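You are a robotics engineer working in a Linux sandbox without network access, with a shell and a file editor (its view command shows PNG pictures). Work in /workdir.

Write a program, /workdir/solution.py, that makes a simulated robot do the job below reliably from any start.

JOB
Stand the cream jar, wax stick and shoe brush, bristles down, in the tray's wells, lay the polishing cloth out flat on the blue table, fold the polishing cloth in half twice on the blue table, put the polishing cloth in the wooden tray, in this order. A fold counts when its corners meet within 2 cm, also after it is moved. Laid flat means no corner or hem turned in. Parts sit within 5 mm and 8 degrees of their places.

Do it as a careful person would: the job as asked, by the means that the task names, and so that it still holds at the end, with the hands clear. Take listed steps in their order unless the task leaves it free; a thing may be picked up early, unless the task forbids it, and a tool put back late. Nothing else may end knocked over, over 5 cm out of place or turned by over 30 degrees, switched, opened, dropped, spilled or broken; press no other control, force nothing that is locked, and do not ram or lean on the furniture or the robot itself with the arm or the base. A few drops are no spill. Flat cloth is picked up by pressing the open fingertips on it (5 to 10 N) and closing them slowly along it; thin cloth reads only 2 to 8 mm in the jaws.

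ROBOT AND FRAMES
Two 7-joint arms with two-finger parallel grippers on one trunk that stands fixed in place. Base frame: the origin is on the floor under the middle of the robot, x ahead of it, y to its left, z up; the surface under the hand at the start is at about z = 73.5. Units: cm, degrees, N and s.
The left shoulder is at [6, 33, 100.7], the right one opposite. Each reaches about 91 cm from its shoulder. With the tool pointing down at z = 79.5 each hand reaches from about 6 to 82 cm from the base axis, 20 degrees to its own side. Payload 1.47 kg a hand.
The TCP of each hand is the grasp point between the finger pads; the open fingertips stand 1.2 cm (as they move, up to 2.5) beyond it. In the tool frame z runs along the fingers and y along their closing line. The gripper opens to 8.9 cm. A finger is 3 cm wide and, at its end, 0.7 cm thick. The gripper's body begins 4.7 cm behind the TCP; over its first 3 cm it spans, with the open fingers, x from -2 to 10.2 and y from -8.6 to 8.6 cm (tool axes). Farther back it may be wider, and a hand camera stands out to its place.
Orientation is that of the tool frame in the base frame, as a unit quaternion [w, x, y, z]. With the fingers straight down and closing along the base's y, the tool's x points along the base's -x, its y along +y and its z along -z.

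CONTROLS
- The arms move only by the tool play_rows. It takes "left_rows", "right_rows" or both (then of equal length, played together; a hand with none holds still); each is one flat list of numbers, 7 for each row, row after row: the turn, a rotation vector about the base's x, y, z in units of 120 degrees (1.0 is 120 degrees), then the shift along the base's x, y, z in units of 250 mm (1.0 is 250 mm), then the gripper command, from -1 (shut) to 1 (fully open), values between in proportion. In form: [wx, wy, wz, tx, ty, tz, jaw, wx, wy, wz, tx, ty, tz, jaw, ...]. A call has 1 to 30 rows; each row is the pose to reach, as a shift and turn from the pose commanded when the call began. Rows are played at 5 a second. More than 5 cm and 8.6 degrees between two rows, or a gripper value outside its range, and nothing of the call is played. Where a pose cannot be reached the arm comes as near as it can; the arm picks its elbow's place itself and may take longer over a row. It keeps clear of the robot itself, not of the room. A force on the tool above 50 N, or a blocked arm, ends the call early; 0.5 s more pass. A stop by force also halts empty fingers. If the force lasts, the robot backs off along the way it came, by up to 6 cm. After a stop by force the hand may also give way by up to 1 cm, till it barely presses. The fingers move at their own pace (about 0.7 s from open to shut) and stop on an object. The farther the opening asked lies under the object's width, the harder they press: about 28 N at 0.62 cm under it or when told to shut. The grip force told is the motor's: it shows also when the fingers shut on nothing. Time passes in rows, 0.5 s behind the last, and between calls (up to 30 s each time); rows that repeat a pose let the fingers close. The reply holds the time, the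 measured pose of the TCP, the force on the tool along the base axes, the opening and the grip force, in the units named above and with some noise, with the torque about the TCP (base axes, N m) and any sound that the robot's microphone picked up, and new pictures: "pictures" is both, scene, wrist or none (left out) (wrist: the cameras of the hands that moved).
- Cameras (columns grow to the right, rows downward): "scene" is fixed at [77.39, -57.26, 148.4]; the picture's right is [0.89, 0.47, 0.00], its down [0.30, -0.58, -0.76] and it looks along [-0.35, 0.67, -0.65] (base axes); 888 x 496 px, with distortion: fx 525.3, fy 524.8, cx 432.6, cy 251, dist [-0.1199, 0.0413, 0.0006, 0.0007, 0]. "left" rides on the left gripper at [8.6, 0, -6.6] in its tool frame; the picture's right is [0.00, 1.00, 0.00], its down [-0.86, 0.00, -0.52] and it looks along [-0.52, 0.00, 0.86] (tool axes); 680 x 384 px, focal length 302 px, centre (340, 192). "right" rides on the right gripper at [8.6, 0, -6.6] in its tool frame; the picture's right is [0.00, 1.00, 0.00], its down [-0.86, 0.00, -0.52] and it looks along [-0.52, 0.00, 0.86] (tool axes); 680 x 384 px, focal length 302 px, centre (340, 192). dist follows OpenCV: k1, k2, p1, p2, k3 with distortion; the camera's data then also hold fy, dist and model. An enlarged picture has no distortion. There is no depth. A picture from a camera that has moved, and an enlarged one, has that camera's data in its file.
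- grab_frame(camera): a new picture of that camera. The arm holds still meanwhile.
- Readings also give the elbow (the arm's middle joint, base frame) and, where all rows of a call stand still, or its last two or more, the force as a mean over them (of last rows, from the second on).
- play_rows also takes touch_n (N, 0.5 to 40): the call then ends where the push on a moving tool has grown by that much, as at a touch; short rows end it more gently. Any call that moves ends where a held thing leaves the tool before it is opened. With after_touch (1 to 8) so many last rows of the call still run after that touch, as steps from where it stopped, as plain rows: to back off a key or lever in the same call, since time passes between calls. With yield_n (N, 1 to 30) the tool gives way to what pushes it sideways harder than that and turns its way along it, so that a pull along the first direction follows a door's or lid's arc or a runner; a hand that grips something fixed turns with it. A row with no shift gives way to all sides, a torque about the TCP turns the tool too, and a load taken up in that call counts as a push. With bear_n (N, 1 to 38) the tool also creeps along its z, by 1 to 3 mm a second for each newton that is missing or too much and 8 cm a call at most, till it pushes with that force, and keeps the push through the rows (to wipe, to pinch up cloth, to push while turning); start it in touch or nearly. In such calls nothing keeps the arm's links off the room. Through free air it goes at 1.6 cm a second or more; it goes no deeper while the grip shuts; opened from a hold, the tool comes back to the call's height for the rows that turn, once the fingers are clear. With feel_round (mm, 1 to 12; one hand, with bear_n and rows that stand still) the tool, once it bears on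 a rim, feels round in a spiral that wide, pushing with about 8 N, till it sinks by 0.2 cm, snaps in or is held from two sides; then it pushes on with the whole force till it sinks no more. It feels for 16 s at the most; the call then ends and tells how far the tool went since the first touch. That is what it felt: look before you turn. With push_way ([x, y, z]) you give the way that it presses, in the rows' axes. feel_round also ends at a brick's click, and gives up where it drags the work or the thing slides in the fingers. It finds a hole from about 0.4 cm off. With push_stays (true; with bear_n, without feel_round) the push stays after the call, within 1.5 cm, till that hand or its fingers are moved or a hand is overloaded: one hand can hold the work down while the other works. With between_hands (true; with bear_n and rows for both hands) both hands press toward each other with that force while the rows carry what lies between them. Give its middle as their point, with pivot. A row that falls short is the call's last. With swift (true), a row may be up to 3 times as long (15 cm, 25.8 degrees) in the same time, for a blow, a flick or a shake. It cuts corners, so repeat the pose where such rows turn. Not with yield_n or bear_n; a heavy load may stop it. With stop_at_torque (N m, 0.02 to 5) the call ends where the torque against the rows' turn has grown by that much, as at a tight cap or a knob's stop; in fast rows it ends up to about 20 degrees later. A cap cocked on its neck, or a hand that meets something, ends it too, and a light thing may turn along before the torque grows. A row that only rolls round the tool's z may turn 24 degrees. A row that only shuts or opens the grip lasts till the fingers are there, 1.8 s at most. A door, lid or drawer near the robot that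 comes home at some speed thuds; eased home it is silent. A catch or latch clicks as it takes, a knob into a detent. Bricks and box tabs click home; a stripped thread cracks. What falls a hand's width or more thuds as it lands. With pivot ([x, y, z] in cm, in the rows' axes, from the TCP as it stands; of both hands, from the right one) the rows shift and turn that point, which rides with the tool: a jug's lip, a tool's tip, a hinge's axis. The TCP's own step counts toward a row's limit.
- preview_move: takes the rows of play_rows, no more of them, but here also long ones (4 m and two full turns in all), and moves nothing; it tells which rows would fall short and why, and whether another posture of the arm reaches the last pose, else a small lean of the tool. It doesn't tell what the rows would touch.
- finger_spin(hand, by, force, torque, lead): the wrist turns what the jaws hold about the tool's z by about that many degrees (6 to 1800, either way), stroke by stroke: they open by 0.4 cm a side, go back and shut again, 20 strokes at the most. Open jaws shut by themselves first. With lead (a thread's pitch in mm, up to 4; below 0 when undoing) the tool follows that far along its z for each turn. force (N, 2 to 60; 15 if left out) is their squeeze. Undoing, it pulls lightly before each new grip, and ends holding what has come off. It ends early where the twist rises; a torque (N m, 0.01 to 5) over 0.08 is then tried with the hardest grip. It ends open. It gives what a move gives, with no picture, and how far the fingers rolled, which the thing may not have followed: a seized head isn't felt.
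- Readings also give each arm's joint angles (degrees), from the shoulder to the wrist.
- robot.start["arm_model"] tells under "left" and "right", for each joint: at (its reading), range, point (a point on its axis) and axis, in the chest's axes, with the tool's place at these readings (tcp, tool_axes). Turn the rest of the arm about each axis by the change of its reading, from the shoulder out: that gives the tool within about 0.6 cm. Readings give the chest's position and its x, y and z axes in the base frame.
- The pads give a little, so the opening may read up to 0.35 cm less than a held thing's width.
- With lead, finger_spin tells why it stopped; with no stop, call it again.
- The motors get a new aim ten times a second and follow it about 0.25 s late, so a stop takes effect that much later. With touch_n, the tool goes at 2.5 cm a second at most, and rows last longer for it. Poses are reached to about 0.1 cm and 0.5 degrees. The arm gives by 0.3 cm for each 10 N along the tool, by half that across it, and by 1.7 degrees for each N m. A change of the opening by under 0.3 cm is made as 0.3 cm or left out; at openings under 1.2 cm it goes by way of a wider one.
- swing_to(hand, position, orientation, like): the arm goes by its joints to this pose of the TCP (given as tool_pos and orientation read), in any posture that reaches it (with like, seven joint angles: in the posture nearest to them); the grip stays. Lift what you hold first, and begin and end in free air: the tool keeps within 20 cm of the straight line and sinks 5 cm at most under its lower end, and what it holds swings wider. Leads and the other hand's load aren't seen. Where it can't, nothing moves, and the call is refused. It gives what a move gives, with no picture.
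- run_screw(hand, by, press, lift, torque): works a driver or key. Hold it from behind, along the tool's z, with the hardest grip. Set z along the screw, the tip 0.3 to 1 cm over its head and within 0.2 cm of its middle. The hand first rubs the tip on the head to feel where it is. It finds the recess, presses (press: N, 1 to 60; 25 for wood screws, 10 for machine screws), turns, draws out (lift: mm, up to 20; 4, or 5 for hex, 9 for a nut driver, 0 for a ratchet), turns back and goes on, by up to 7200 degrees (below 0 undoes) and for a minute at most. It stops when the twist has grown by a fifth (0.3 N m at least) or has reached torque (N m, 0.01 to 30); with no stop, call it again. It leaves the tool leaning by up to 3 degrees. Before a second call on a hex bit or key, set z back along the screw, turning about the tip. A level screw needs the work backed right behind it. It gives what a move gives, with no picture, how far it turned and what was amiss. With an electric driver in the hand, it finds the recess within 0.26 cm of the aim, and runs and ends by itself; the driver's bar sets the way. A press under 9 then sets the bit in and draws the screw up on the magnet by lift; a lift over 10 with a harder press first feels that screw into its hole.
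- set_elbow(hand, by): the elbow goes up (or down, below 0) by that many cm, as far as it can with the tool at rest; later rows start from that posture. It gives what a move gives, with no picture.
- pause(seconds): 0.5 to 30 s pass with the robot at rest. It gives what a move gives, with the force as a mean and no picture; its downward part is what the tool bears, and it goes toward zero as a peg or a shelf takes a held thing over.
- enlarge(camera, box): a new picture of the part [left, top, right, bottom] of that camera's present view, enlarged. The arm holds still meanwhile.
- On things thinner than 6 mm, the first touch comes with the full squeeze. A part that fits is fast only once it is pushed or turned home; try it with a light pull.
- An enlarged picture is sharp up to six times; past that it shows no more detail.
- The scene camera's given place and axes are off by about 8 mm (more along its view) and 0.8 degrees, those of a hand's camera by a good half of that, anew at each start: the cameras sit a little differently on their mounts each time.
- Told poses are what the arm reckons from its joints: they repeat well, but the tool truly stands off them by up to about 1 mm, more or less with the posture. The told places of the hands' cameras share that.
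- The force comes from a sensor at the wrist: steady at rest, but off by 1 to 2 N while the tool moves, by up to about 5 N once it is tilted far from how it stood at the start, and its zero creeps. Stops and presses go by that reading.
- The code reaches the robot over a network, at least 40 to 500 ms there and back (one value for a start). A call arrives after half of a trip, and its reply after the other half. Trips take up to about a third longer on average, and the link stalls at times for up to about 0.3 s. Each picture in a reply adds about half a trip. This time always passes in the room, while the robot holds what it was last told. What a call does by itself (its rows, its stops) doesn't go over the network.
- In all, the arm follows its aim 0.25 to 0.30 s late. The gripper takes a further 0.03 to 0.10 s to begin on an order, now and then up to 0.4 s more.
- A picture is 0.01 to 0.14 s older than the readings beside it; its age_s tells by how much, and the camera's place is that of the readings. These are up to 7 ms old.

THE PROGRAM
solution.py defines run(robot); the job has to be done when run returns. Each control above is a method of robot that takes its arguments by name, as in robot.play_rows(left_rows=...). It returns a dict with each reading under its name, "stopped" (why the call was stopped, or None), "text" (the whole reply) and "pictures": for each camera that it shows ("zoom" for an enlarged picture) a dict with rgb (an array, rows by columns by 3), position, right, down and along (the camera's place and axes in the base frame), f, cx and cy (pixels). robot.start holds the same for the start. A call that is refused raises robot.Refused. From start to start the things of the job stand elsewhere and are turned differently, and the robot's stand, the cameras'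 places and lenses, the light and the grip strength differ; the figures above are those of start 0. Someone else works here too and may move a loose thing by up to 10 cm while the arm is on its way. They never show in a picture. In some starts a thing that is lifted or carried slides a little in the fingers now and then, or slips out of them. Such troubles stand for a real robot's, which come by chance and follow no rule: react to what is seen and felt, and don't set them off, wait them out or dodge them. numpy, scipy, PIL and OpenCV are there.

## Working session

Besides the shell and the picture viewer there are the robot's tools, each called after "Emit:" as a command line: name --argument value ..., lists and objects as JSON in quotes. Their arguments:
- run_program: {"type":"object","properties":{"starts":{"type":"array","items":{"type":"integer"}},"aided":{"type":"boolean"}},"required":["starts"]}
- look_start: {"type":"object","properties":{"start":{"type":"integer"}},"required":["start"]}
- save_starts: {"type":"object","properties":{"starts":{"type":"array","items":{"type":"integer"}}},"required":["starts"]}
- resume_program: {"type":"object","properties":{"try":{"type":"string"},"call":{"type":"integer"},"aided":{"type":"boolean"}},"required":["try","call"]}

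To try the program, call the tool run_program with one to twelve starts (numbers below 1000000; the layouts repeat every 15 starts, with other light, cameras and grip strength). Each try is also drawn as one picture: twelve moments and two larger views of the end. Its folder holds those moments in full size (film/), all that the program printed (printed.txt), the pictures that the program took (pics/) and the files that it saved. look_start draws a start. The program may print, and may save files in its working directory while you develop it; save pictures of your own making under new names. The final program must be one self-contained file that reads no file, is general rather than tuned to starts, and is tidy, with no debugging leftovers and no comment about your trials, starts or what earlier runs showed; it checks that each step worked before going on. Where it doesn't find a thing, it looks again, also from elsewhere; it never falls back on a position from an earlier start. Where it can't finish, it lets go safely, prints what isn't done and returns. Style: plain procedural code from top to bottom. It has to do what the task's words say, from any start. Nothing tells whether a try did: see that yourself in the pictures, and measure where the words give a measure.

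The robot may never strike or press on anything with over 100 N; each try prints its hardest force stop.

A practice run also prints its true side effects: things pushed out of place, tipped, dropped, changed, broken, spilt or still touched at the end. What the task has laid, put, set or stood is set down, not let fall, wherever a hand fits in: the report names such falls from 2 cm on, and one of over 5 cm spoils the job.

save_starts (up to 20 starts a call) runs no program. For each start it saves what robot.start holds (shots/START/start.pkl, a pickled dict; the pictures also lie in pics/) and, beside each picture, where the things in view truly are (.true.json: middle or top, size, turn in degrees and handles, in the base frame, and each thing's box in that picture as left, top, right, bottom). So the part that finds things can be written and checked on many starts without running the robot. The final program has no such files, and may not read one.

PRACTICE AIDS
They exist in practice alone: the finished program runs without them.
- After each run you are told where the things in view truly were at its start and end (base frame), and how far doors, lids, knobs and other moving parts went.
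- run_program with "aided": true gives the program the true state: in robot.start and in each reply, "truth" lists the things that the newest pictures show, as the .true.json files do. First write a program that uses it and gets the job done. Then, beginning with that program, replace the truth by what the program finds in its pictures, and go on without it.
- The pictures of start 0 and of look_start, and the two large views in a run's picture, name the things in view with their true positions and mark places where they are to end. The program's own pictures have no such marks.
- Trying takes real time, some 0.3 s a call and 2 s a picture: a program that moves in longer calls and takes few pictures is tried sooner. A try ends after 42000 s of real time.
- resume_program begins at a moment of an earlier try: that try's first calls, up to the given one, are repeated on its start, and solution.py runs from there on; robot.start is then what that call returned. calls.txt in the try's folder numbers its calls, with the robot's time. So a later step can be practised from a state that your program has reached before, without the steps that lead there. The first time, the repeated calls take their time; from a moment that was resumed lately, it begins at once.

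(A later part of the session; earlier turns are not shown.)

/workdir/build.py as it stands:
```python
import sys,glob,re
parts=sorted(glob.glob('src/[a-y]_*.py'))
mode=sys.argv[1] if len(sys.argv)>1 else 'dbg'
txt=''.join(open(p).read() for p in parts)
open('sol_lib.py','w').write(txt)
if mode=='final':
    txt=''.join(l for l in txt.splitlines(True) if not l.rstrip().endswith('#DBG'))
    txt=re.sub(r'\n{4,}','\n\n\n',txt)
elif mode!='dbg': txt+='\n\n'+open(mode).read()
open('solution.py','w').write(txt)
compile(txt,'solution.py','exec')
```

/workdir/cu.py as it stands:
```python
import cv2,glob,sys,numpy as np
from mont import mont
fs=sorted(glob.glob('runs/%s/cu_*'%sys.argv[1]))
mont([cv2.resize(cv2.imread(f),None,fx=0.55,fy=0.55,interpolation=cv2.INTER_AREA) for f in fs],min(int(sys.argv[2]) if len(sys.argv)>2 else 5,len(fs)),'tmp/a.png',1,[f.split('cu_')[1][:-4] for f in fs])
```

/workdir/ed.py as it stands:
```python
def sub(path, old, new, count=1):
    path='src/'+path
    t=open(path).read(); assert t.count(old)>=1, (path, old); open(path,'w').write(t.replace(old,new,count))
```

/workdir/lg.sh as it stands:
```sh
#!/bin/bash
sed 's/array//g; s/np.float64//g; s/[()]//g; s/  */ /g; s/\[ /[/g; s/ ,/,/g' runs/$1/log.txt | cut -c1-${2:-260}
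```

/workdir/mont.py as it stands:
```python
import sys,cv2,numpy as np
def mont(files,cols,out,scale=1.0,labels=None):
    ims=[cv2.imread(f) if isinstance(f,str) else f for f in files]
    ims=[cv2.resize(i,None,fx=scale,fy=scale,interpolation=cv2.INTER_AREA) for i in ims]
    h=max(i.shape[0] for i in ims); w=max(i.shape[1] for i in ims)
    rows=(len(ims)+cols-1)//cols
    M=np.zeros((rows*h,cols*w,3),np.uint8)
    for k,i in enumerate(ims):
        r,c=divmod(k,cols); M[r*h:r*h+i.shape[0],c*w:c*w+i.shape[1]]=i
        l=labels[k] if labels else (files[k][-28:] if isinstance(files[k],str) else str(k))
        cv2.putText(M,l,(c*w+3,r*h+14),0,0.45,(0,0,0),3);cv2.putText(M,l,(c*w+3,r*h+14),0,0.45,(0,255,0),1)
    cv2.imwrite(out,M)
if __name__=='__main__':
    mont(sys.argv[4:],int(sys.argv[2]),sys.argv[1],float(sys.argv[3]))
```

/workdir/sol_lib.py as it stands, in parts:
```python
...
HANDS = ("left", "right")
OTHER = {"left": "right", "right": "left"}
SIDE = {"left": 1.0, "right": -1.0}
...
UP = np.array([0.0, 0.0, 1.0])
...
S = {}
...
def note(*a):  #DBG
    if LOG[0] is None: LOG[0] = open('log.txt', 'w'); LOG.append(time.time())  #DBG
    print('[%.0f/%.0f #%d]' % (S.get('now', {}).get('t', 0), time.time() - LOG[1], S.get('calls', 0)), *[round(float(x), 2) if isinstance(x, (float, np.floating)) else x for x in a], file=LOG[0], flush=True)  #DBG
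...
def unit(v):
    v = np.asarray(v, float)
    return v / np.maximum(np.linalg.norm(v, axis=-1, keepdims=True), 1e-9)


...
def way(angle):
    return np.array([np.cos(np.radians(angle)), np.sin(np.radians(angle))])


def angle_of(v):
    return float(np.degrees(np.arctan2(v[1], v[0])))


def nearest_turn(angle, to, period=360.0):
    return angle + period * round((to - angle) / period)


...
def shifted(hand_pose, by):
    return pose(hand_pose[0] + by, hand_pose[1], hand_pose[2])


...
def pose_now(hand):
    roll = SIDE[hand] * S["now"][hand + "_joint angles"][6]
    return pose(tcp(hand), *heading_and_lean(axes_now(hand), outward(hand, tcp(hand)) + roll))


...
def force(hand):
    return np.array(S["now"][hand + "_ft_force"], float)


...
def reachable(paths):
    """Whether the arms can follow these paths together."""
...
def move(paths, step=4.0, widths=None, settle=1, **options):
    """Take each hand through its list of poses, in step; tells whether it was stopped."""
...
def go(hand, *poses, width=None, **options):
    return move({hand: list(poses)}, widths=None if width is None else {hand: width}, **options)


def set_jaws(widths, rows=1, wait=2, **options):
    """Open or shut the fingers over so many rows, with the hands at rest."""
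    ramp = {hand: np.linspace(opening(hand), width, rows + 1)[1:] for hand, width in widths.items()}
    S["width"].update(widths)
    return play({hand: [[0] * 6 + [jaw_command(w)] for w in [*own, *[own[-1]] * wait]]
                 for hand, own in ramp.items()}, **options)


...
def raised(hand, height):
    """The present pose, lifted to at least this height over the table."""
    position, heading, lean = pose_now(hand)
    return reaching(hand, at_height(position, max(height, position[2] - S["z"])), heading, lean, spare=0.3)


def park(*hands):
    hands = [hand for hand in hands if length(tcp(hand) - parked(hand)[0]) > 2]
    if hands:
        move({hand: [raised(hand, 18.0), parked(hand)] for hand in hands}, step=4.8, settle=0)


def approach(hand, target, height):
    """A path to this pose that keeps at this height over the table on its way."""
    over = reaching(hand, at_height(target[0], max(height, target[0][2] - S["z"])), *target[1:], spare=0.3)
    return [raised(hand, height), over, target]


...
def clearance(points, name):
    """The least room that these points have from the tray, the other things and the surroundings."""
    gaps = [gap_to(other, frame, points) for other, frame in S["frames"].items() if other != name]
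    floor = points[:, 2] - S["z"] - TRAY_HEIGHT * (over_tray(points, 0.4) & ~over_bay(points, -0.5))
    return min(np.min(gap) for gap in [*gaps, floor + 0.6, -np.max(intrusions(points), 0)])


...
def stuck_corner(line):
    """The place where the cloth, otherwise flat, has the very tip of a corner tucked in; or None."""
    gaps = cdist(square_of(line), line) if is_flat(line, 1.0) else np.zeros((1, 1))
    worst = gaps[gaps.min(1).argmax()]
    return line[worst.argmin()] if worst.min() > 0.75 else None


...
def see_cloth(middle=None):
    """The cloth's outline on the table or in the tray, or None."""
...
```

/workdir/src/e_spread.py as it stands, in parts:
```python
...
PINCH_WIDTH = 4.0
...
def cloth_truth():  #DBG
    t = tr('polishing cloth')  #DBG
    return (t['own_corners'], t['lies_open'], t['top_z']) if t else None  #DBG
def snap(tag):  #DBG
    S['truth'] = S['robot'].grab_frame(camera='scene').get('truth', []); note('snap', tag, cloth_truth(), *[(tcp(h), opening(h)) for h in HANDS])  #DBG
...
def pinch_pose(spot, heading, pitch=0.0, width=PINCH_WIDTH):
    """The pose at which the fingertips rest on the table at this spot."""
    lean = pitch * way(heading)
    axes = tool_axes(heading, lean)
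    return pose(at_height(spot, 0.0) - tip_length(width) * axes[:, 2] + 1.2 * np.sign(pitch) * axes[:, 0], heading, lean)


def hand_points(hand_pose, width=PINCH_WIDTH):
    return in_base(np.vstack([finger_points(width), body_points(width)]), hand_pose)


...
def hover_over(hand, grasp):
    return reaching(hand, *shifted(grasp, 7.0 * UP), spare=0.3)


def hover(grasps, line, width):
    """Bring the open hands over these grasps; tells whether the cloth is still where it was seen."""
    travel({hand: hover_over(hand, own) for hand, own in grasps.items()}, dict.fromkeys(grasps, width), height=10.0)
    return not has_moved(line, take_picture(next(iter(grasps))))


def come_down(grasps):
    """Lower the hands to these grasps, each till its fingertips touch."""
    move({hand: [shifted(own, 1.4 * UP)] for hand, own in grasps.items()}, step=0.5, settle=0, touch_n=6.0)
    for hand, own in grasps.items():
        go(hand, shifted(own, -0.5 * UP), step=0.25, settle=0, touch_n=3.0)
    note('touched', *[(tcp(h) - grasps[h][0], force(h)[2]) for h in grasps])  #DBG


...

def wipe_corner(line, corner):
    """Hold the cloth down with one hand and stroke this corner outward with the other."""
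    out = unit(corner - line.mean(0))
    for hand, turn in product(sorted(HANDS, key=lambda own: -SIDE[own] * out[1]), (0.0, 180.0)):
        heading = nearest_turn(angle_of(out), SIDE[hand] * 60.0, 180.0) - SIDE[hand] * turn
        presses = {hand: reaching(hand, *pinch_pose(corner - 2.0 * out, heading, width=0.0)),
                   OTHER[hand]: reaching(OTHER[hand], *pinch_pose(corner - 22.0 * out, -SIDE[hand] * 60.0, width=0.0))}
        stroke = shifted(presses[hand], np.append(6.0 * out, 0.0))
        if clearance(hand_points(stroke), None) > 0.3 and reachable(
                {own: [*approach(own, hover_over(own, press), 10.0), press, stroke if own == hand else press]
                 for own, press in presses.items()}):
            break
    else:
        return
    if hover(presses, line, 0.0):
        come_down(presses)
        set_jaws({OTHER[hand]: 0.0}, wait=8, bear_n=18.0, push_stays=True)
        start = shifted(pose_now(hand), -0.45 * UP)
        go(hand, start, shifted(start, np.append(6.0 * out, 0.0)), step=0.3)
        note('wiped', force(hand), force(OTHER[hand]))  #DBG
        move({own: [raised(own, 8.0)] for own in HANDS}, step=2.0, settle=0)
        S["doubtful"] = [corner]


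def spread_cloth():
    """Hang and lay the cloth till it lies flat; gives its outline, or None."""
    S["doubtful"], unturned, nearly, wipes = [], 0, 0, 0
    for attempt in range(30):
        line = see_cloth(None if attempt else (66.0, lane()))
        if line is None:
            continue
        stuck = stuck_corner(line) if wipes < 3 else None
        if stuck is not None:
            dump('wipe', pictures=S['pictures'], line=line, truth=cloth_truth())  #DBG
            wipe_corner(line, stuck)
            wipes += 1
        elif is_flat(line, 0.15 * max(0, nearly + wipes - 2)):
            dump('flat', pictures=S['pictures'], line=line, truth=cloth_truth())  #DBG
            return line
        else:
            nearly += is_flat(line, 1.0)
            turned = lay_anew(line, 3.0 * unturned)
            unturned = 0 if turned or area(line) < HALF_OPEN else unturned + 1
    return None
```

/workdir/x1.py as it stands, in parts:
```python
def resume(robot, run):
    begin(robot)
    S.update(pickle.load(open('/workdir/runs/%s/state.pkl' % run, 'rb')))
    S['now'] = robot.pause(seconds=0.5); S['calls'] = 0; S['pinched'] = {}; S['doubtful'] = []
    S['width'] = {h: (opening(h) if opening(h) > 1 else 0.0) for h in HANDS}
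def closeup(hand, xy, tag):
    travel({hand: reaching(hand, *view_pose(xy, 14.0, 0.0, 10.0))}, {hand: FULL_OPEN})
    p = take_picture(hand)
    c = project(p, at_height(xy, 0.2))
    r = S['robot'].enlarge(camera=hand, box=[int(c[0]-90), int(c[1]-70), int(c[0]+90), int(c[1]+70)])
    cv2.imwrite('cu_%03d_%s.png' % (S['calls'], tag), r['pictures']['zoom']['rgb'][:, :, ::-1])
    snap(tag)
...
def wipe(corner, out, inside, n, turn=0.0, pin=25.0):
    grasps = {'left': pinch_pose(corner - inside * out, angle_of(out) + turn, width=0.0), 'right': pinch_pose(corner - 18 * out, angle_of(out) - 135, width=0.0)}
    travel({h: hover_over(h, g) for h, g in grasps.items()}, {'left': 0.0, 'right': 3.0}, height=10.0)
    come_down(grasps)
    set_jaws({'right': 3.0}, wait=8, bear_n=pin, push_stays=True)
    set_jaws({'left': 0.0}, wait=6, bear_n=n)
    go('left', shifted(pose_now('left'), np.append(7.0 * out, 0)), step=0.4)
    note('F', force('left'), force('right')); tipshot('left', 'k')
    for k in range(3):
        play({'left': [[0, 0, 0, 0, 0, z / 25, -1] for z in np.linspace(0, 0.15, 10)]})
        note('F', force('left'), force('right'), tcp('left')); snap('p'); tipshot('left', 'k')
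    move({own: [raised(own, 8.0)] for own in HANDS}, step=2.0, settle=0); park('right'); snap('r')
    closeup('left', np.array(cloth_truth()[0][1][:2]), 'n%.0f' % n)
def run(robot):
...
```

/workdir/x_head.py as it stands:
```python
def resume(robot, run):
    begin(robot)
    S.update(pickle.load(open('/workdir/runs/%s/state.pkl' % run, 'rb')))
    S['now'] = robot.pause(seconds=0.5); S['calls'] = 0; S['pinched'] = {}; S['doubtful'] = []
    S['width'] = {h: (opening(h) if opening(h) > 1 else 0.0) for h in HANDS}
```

View /workdir/tmp/a.png

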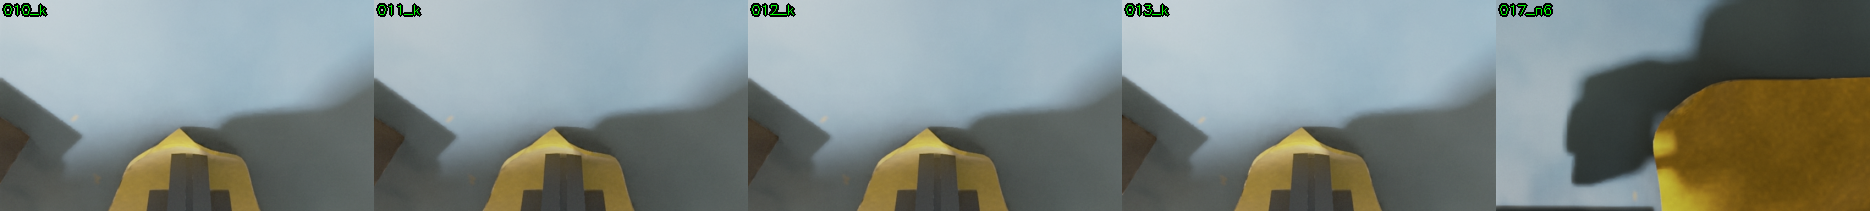

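```bash
cd /workdir && sed -i 's/np.linspace(0, 0.15, 10)/np.linspace(0, 0.4, 12)/' xl4.py && cat x_head.py xl4.py - > x1.py <<'EOF'
def run(robot):
    resume(robot, '020_start0')
    line = see_cloth(); corner = stuck_corner(line); out = unit(corner - line.mean(0))
    wipe(corner, out, 3.7, 5.5)
EOF
python3 build.py x1.py
```

```text
(no output)
```

Emit:
resume_program --try "020_start0" --call 237 --aided true

```text
start 0: the program ran to its end; ended at 526 s after 28 calls; force stops 0; side effects: none; picture: runs/058_start0/film.png
truly, at the start (base frame, cm): shoe brush middle [71.0, 24.0, 75.2], turned -90.0 degrees; cream jar middle [75.2, 15.1, 75.5], turned -47.0 degrees; wax stick middle [76.1, 22.1, 76.4], turned -179.0 degrees; polishing cloth middle [77.2, -7.7, 75.4], its own corners [[71.5, 2.2, 73.6], [76.1, -6.4, 73.6], [88.1, -13.0, 70.6], [70.2, -8.4, 73.8]], 25% lying open; blue table top [59.0, 0.5, 73.5], turned 0.0 degrees; wooden tray top [48.5, 20.0, 74.1], turned -90.0 degrees; guide plate middle [29.0, 59.5, 75.3], turned -90.0 degrees; top plate middle [37.2, 59.5, 75.8], turned -90.0 degrees; rib rest middle [29.0, 59.5, 74.1], turned -90.0 degrees; die base middle [46.5, 59.5, 78.6], turned -90.0 degrees; medium punch middle [33.2, 44.0, 76.5], turned -90.0 degrees; medium punch middle [37.6, 44.0, 76.5], turned -90.0 degrees; large punch middle [42.0, 44.0, 76.5], turned -90.0 degrees; small punch middle [35.4, 40.0, 76.5], turned -90.0 degrees; medium punch middle [46.4, 44.0, 76.5], turned -90.0 degrees; small punch middle [39.8, 40.0, 76.5], turned -90.0 degrees
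truly, at the end (base frame, cm): shoe brush middle [61.9, 24.8, 75.8], turned -91.0 degrees; cream jar middle [61.7, 16.7, 76.1], turned -136.0 degrees; wax stick middle [61.7, 12.0, 77.0], turned 92.0 degrees; polishing cloth middle [56.5, -6.6, 73.7], its own corners [[42.0, 7.2, 73.6], [70.2, 7.5, 73.6], [71.4, -19.9, 73.6], [42.0, -21.7, 73.6]], 94% lying open; blue table top [59.0, 0.5, 73.5], turned 0.0 degrees; wooden tray top [48.5, 19.9, 74.1], turned -90.0 degrees; wooden tray middle [52.0, 19.9, 74.8], turned -90.0 degrees; punch rack middle [42.0, 42.0, 74.6], turned -90.0 degrees
truly, parts that move: ninth strap end turns from 0 (shut) to 125 (open) degrees: 125 at the start, 125 to 125 on the way, 125 at the end; first strap end turns from 0 (shut) to 125 (open) degrees: 125 at the start, 125 to 125 on the way, 125 at the end; second strap end turns from 0 (shut) to 125 (open) degrees: 125 at the start, 125 to 125 on the way, 125 at the end; eighth strap end turns from 0 (shut) to 125 (open) degrees: 125 at the start, 125 to 125 on the way, 125 at the end; third strap end turns from 0 (shut) to 125 (open) degrees: 125 at the start, 125 to 125 on the way, 125 at the end; seventh strap end turns from 0 (shut) to 125 (open) degrees: 125 at the start, 125 to 125 on the way, 125 at the end; fourth strap end turns from 0 (shut) to 125 (open) degrees: 125 at the start, 125 to 125 on the way, 125 at the end; sixth strap end turns from 0 (shut) to 125 (open) degrees: 125 at the start, 125 to 125 on the way, 125 at the end
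```

```bash
cd /workdir && ./lg.sh 058_start0 120 | grep " F \|snap [rnp]\|!!"; python3 cu.py 058_start0 5
```

```text
[505/66 #10] F [-5.9 -6.4 5.7] [0.3 2.9 24.1]
[508/83 #11] F [-5.2 -6.1 2.4] [0.4 3.2 23.9] [67.97 4.74 76.19]
[508/86 #11] snap p [[41.2, 5.5, 73.6], [69.3, 6.6, 73.6], [69.7, -21.5, 73.6], [40.1, -23.8, 73.7]], 0.92, 75.1 [67.97,
[512/99 #12] F [-5.1 -5.5 -0.1] [0.3 3.3 24. ] [67.93 4.83 76.41]
[512/101 #12] snap p [[41.3, 5.6, 73.6], [69.3, 6.6, 73.6], [69.8, -21.3, 73.6], [40.2, -23.7, 73.7]], 0.91, 75.1 [67.93
[515/114 #13] F [-5. -5.6 -0.4] [0.3 3.1 23.9] [67.91 4.83 76.76]
[515/115 #13] snap p [[41.3, 5.6, 73.6], [69.3, 6.6, 74.0], [69.8, -21.3, 73.6], [40.2, -23.7, 73.7]], 0.91, 75.2 [67.91
[517/122 #14] !! stopped in row 3 right hand: the held thing left the tool; the commanded pose is now the measured one
[521/127 #15] snap r [[42.0, 7.2, 73.6], [70.2, 7.5, 73.6], [71.4, -19.9, 73.6], [42.0, -21.7, 73.6]], 0.94, 74.6 [68.39
[525/131 #17] snap n6 [[42.0, 7.2, 73.6], [70.2, 7.5, 73.6], [71.4, -19.9, 73.6], [42.0, -21.7, 73.6]], 0.94, 74.6 [66.9
```

View /workdir/tmp/a.png

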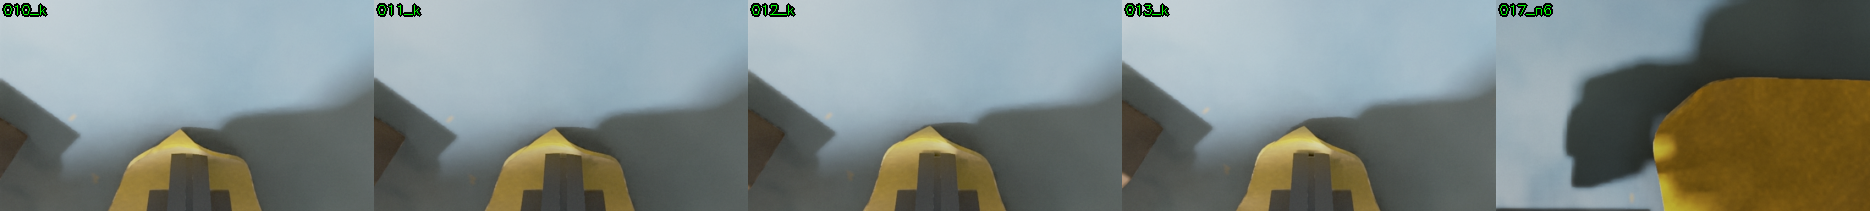

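```bash
cd /workdir && grep -n "grab_frame" runs/020_start0/calls.txt | sed -n '44,62p' | cut -c1-60 | tr '\n' ';'; grep "LOOK" runs/020_start0/log.txt | sed -n '7p' | cut -c1-140; python3 - <<'EOF'
from ed import sub
sub('e_spread.py','corner - 2.0 * out, heading','corner - 3.7 * out, heading')
sub('e_spread.py','np.append(6.0 * out, 0.0)','np.append(9.0 * out, 0.0)',2)
sub('e_spread.py','corner - 22.0 * out','corner - 19.0 * out')
sub('e_spread.py','bear_n=18.0','bear_n=24.0')
sub('e_spread.py','''        move({own: [raised(own, 8.0)] for own in HANDS}, step=2.0, settle=0)
        S["doubtful"] = [corner]''','''        for own in (hand, hand, OTHER[hand], OTHER[hand]):
            go(own, raised(own, 8.0), step=1.0, settle=0)
        S["doubtful"] = [corner]''')
EOF
cat x_head.py xl4.py - > x1.py <<'EOF'
def run(robot):
    resume(robot, '020_start0')
    line = see_cloth(); c = np.array(cloth_truth()[0][1][:2]); corner = line[np.argmax(line @ way(135))]; note(c, corner)
    closeup('left', c, 'before')
    wipe_corner(line, corner); park('right'); snap('r')
    closeup('left', np.array(cloth_truth()[0][1][:2]), 'after')
EOF
python3 build.py x1.py
```

```text
177:177 356.2 s grab_frame;180:180 361.2 s grab_frame;197:197 402.0 s grab_frame;198:198 402.2 s grab_frame;201:201 405.7 s grab_frame;217:217 442.0 s grab_frame;218:218 442.3 s grab_frame;221:221 445.7 s grab_frame;236:236 480.1 s grab_frame;237:237 480.4 s grab_frame;240:240 483.8 s grab_frame;256:256 520.4 s grab_frame;257:257 520.6 s grab_frame;260:260 524.0 s grab_frame;276:276 560.4 s grab_frame;277:277 560.6 s grab_frame;280:280 564.0 s grab_frame;295:295 598.5 s grab_frame;296:296 598.8 s grab_frame;[402/1488 #189] LOOK ([[65.7, 3.0, 73.6], [46.6, 0.9, 74.5], [46.1, -27.3, 74.3], [64.7, -25.0, 73.7]], 0.81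, 75.1)
```

Emit:
resume_program --try "020_start0" --call 198 --aided true

```text
start 0: the program ran to its end; ended at 442 s after 27 calls; force stops 1, the hardest at 67 N; side effects: none; picture: runs/059_start0/film.png
truly, at the start (base frame, cm): shoe brush middle [71.0, 24.0, 75.2], turned -90.0 degrees; cream jar middle [75.2, 15.1, 75.5], turned -47.0 degrees; wax stick middle [76.1, 22.1, 76.4], turned -179.0 degrees; polishing cloth middle [77.2, -7.7, 75.4], its own corners [[71.5, 2.2, 73.6], [76.1, -6.4, 73.6], [88.1, -13.0, 70.6], [70.2, -8.4, 73.8]], 25% lying open; blue table top [59.0, 0.5, 73.5], turned 0.0 degrees; wooden tray top [48.5, 20.0, 74.1], turned -90.0 degrees; guide plate middle [29.0, 59.5, 75.3], turned -90.0 degrees; top plate middle [37.2, 59.5, 75.8], turned -90.0 degrees; rib rest middle [29.0, 59.5, 74.1], turned -90.0 degrees; die base middle [46.5, 59.5, 78.6], turned -90.0 degrees; medium punch middle [33.2, 44.0, 76.5], turned -90.0 degrees; medium punch middle [37.6, 44.0, 76.5], turned -90.0 degrees; large punch middle [42.0, 44.0, 76.5], turned -90.0 degrees; small punch middle [35.4, 40.0, 76.5], turned -90.0 degrees; medium punch middle [46.4, 44.0, 76.5], turned -90.0 degrees; small punch middle [39.8, 40.0, 76.5], turned -90.0 degrees
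truly, at the end (base frame, cm): shoe brush middle [61.9, 24.8, 75.8], turned -91.0 degrees; cream jar middle [61.7, 16.7, 76.1], turned -136.0 degrees; wax stick middle [61.7, 12.0, 77.0], turned 92.0 degrees; polishing cloth middle [44.0, 3.1, 75.0], its own corners [[50.1, -4.0, 74.3], [38.7, 9.0, 75.0], [33.0, 6.3, 69.4], [48.6, -0.4, 74.4]], 28% lying open; blue table top [59.0, 0.5, 73.5], turned 0.0 degrees; wooden tray top [48.5, 19.9, 74.1], turned -90.0 degrees; wooden tray middle [52.0, 19.9, 74.8], turned -90.0 degrees; small punch middle [35.4, 40.0, 76.5], turned -90.0 degrees; small punch middle [39.8, 40.0, 76.5], turned -90.0 degrees; small punch middle [44.2, 40.0, 76.5], turned -90.0 degrees; medium punch middle [48.6, 40.0, 76.5], turned -90.0 degrees; punch rack middle [42.0, 42.0, 74.6], turned -90.0 degrees; medium punch middle [37.6, 44.0, 76.5], turned -90.0 degrees; medium punch middle [33.2, 44.0, 76.5], turned -90.0 degrees; large punch middle [42.0, 44.0, 76.5], turned -90.0 degrees; medium punch middle [46.4, 44.0, 76.5], turned -90.0 degrees
truly, parts that move: eighth strap end turns from 0 (shut) to 125 (open) degrees: 125 at the start, 125 to 125 on the way, 125 at the end; seventh strap end turns from 0 (shut) to 125 (open) degrees: 125 at the start, 125 to 125 on the way, 125 at the end; sixth strap end turns from 0 (shut) to 125 (open) degrees: 125 at the start, 125 to 125 on the way, 125 at the end; window handle turns from 0 (shut) to 90 (open) degrees: 0 at the start, 0 to 0 on the way, 0 at the end; ninth strap end turns from 0 (shut) to 125 (open) degrees: 125 at the start, 125 to 125 on the way, 125 at the end; first strap end turns from 0 (shut) to 125 (open) degrees: 125 at the start, 125 to 125 on the way, 125 at the end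; second strap end turns from 0 (shut) to 125 (open) degrees: 125 at the start, 125 to 125 on the way, 125 at the end; third strap end turns from 0 (shut) to 125 (open) degrees: 125 at the start, 125 to 125 on the way, 125 at the end
```

```bash
cd /workdir; ./lg.sh 059_start0 150 | grep -v "near edge"; python3 cu.py 059_start0 5
```

```text
[405/0 #3] LOOK [[65.7, 3.0, 73.6], [46.6, 0.9, 74.5], [46.1, -27.3, 74.3], [64.7, -25.0, 73.7]], 0.81, 75.1
[405/0 #3] [46.6 0.9] [46. 0.68]
[408/5 #5] snap before [[65.7, 3.0, 73.6], [46.6, 0.9, 74.5], [46.1, -27.3, 74.3], [64.7, -25.0, 73.7]], 0.81, 75.1 [43.39, 0.92, 78.15], 8.85 [48.06,
[412/9 #7] bare 0.0
[419/27 #10] touched [-0.03, 0.07, 0.4 ], 0.1 [0.12, -0.16, 1.22], 0.0
[430/81 #13] wiped [13.2 -14.4 4.5] [-8.8 8.6 24.4]
[437/121 #18] !! stopped in row 7 right hand: the force on the tool passed its limit at 67 N the readings are from after the stop; the commanded pose 
[437/123 #18] snap r [[50.1, -4.0, 74.3], [38.7, 9.0, 75.0], [33.0, 6.3, 69.4], [48.6, -0.4, 74.4]], 0.28, 79.7 [42.7, 2.6, 83.29], 0.0 [52.79, -21.47
[441/133 #20] snap after [[50.1, -4.0, 74.3], [38.7, 9.0, 75.0], [33.0, 6.3, 69.4], [48.6, -0.4, 74.4]], 0.28, 79.7 [35.8, 8.95, 78.47], 8.89 [52.1, -
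```

View /workdir/tmp/a.png

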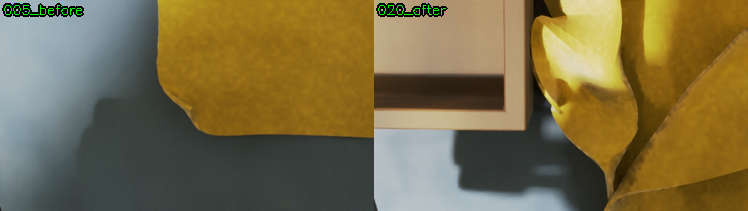

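```bash
cd /workdir && python3 - <<'EOF'
t=open('src/e_spread.py').read()
a=t.index('def wipe_corner'); b=t.index('def spread_cloth')
t=t[:a]+'''def wipe_corner(line, corner):
    """Hold the cloth down with one open hand and stroke this corner outward with the other."""
    out, width = unit(corner - line.mean(0)), 2.0
    for hand, turn in product(sorted(HANDS, key=lambda own: -SIDE[own] * out[1]), (0.0, 180.0)):
        heading = nearest_turn(angle_of(out) + 90.0, SIDE[hand] * 60.0, 180.0) - SIDE[hand] * turn
        presses = {hand: pinch_pose(corner - 4.0 * out, heading, width=width),
                   OTHER[hand]: pinch_pose(corner - 19.0 * out, -SIDE[hand] * 60.0, width=width)}
        stroke = shifted(presses[hand], np.append(8.0 * out, 0.0))
        if clearance(hand_points(stroke), None) > 0.3 and reachable(
                {own: [*approach(own, hover_over(own, press), 10.0), press, stroke if own == hand else press]
                 for own, press in presses.items()}):
            break
    else:
        return
    if hover(presses, line, width):
        come_down(presses)
        set_jaws({OTHER[hand]: width}, wait=8, bear_n=24.0, push_stays=True)
        start = shifted(pose_now(hand), -0.45 * UP)
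        go(hand, start, shifted(start, np.append(8.0 * out, 0.0)), step=0.3, touch_n=20.0)
        note('wiped', force(hand), force(OTHER[hand])); snap('w')  #DBG
        move({own: [raised(own, 8.0)] for own in HANDS}, step=1.0, widths=dict.fromkeys(HANDS, PINCH_WIDTH))
        S["doubtful"] = [corner]


'''+t[b:]
open('src/e_spread.py','w').write(t)
EOF
python3 build.py x1.py
```

```text
(no output)
```

Emit:
resume_program --try "020_start0" --call 198 --aided true

```text
start 0: the program ran to its end; ended at 440 s after 24 calls; force stops 0; side effects: none; picture: runs/060_start0/film.png
truly, at the start (base frame, cm): shoe brush middle [71.0, 24.0, 75.2], turned -90.0 degrees; cream jar middle [75.2, 15.1, 75.5], turned -47.0 degrees; wax stick middle [76.1, 22.1, 76.4], turned -179.0 degrees; polishing cloth middle [77.2, -7.7, 75.4], its own corners [[71.5, 2.2, 73.6], [76.1, -6.4, 73.6], [88.1, -13.0, 70.6], [70.2, -8.4, 73.8]], 25% lying open; blue table top [59.0, 0.5, 73.5], turned 0.0 degrees; wooden tray top [48.5, 20.0, 74.1], turned -90.0 degrees; guide plate middle [29.0, 59.5, 75.3], turned -90.0 degrees; top plate middle [37.2, 59.5, 75.8], turned -90.0 degrees; rib rest middle [29.0, 59.5, 74.1], turned -90.0 degrees; die base middle [46.5, 59.5, 78.6], turned -90.0 degrees; medium punch middle [33.2, 44.0, 76.5], turned -90.0 degrees; medium punch middle [37.6, 44.0, 76.5], turned -90.0 degrees; large punch middle [42.0, 44.0, 76.5], turned -90.0 degrees; small punch middle [35.4, 40.0, 76.5], turned -90.0 degrees; medium punch middle [46.4, 44.0, 76.5], turned -90.0 degrees; small punch middle [39.8, 40.0, 76.5], turned -90.0 degrees
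truly, at the end (base frame, cm): shoe brush middle [61.9, 24.8, 75.8], turned -91.0 degrees; cream jar middle [61.7, 16.7, 76.1], turned -136.0 degrees; wax stick middle [61.7, 12.0, 77.0], turned 92.0 degrees; polishing cloth middle [58.9, -11.8, 73.9], its own corners [[63.9, 3.1, 73.6], [45.5, 1.8, 74.4], [45.5, -25.2, 74.4], [64.1, -24.2, 73.7]], 74% lying open; blue table top [59.0, 0.5, 73.5], turned 0.0 degrees; wooden tray top [48.5, 19.9, 74.1], turned -90.0 degrees; wooden tray middle [52.0, 19.9, 74.8], turned -90.0 degrees; small punch middle [44.2, 40.0, 76.5], turned -90.0 degrees; small punch middle [39.8, 40.0, 76.5], turned -90.0 degrees; medium punch middle [48.6, 40.0, 76.5], turned -90.0 degrees; small punch middle [35.4, 40.0, 76.5], turned -90.0 degrees; punch rack middle [42.0, 42.0, 74.6], turned -90.0 degrees; large punch middle [42.0, 44.0, 76.5], turned -90.0 degrees; medium punch middle [46.4, 44.0, 76.5], turned -90.0 degrees; medium punch middle [37.6, 44.0, 76.5], turned -90.0 degrees; small punch middle [50.8, 44.0, 76.5], turned -90.0 degrees
truly, parts that move: ninth strap end turns from 0 (shut) to 125 (open) degrees: 125 at the start, 125 to 125 on the way, 125 at the end; first strap end turns from 0 (shut) to 125 (open) degrees: 125 at the start, 125 to 125 on the way, 125 at the end; second strap end turns from 0 (shut) to 125 (open) degrees: 125 at the start, 125 to 125 on the way, 125 at the end; eighth strap end turns from 0 (shut) to 125 (open) degrees: 125 at the start, 125 to 125 on the way, 125 at the end; third strap end turns from 0 (shut) to 125 (open) degrees: 125 at the start, 125 to 125 on the way, 125 at the end; seventh strap end turns from 0 (shut) to 125 (open) degrees: 125 at the start, 125 to 125 on the way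, 125 at the end; fourth strap end turns from 0 (shut) to 125 (open) degrees: 125 at the start, 125 to 125 on the way, 125 at the end; sixth strap end turns from 0 (shut) to 125 (open) degrees: 125 at the start, 125 to 125 on the way, 125 at the end
```

```bash
cd /workdir; ./lg.sh 060_start0 150 | grep -v "near edge" | tail -6; python3 cu.py 060_start0 5
```

```text
[412/7 #7] bare 0.0
[420/22 #10] touched [0.04, -0.03, 0.3 ], 0.6 [0.02, 0.02, 0.18], 0.7
[429/54 #12] wiped [2.4 -2.1 4.7] [-5.6 -1.1 23.1]
[429/55 #12] snap w [[63.4, 3.3, 73.6], [44.3, 3.6, 74.3], [45.3, -25.2, 74.2], [64.1, -24.2, 73.7]], 0.75, 75.1 [43.62, 3.39, 76.22], 2.11 [59.15, -1
[435/64 #14] snap r [[63.9, 3.1, 73.6], [45.5, 1.8, 74.4], [45.5, -25.2, 74.4], [64.1, -24.2, 73.7]], 0.74, 75.1 [43.37, 3.63, 81.07], 4.02 [36.11, -5
[439/68 #16] snap after [[63.9, 3.1, 73.6], [45.5, 1.8, 74.4], [45.5, -25.2, 74.4], [64.1, -24.2, 73.7]], 0.74, 75.1 [42.33, 1.77, 78.22], 8.89 [36.1,
```

View /workdir/tmp/a.png

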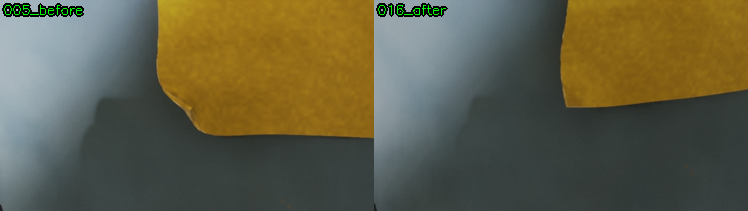

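```bash
cd /workdir && sed -i 's/corner = line\[np.argmax(line @ way(135))\]/corner = stuck_corner(line)/' x1.py && sed -i 's/np.append(8.0 \* out, 0.0)/np.append(9.0 * out, 0.0)/' src/e_spread.py && python3 build.py x1.py
```

```text
(no output)
```

Emit:
resume_program --try "020_start0" --call 237 --aided true

```text
start 0: the program ran to its end; ended at 520 s after 26 calls; force stops 0; side effects: none; picture: runs/061_start0/film.png
truly, at the start (base frame, cm): shoe brush middle [71.0, 24.0, 75.2], turned -90.0 degrees; cream jar middle [75.2, 15.1, 75.5], turned -47.0 degrees; wax stick middle [76.1, 22.1, 76.4], turned -179.0 degrees; polishing cloth middle [77.2, -7.7, 75.4], its own corners [[71.5, 2.2, 73.6], [76.1, -6.4, 73.6], [88.1, -13.0, 70.6], [70.2, -8.4, 73.8]], 25% lying open; blue table top [59.0, 0.5, 73.5], turned 0.0 degrees; wooden tray top [48.5, 20.0, 74.1], turned -90.0 degrees; guide plate middle [29.0, 59.5, 75.3], turned -90.0 degrees; top plate middle [37.2, 59.5, 75.8], turned -90.0 degrees; rib rest middle [29.0, 59.5, 74.1], turned -90.0 degrees; die base middle [46.5, 59.5, 78.6], turned -90.0 degrees; medium punch middle [33.2, 44.0, 76.5], turned -90.0 degrees; medium punch middle [37.6, 44.0, 76.5], turned -90.0 degrees; large punch middle [42.0, 44.0, 76.5], turned -90.0 degrees; small punch middle [35.4, 40.0, 76.5], turned -90.0 degrees; medium punch middle [46.4, 44.0, 76.5], turned -90.0 degrees; small punch middle [39.8, 40.0, 76.5], turned -90.0 degrees
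truly, at the end (base frame, cm): shoe brush middle [61.9, 24.8, 75.8], turned -91.0 degrees; cream jar middle [61.7, 16.7, 76.1], turned -136.0 degrees; wax stick middle [61.7, 12.0, 77.0], turned 92.0 degrees; polishing cloth middle [54.0, -9.2, 73.8], its own corners [[40.1, 5.2, 73.6], [66.5, 4.4, 73.6], [69.5, -21.8, 73.6], [40.1, -24.2, 73.6]], 91% lying open; blue table top [59.0, 0.5, 73.5], turned 0.0 degrees; wooden tray middle [52.0, 19.9, 74.8], turned -90.0 degrees; medium punch middle [48.6, 40.0, 76.5], turned -90.0 degrees; small punch middle [50.8, 44.0, 76.5], turned -90.0 degrees; punch rack middle [42.0, 42.0, 74.6], turned -90.0 degrees
truly, parts that move: ninth strap end turns from 0 (shut) to 125 (open) degrees: 125 at the start, 125 to 125 on the way, 125 at the end; first strap end turns from 0 (shut) to 125 (open) degrees: 125 at the start, 125 to 125 on the way, 125 at the end; second strap end turns from 0 (shut) to 125 (open) degrees: 125 at the start, 125 to 125 on the way, 125 at the end; eighth strap end turns from 0 (shut) to 125 (open) degrees: 125 at the start, 125 to 125 on the way, 125 at the end; third strap end turns from 0 (shut) to 125 (open) degrees: 125 at the start, 125 to 125 on the way, 125 at the end; seventh strap end turns from 0 (shut) to 125 (open) degrees: 125 at the start, 125 to 125 on the way, 125 at the end; fourth strap end turns from 0 (shut) to 125 (open) degrees: 125 at the start, 125 to 125 on the way, 125 at the end; sixth strap end turns from 0 (shut) to 125 (open) degrees: 125 at the start, 125 to 125 on the way, 125 at the end
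```

```bash
cd /workdir; ./lg.sh 061_start0 150 | grep -v "near edge" | tail -5; python3 cu.py 061_start0 5
```

```text
[498/21 #10] touched [0.08, 0., 0.3 ], 0.4 [0.01, 0.02, 0.21], 0.3
[509/46 #13] wiped [-3.8 -4.8 9.4] [-0.8 1.4 23.3]
[509/48 #13] snap w [[40.9, 5.4, 73.6], [69.0, 5.8, 73.6], [69.7, -21.4, 73.6], [40.1, -24.1, 73.7]], 0.93, 74.8 [69.61, 6.45, 76.25], 2.07 [53.36, -1
[515/55 #15] snap r [[40.1, 5.2, 73.6], [66.5, 4.4, 73.6], [69.5, -21.8, 73.6], [40.1, -24.2, 73.6]], 0.91, 74.9 [69.74, 7.14, 80.63], 4.02 [36.14, -5
[519/58 #17] snap after [[40.1, 5.2, 73.6], [66.5, 4.4, 73.6], [69.5, -21.8, 73.6], [40.1, -24.2, 73.6]], 0.91, 74.9 [63.25, 4.41, 78.23], 8.89 [36.13
```

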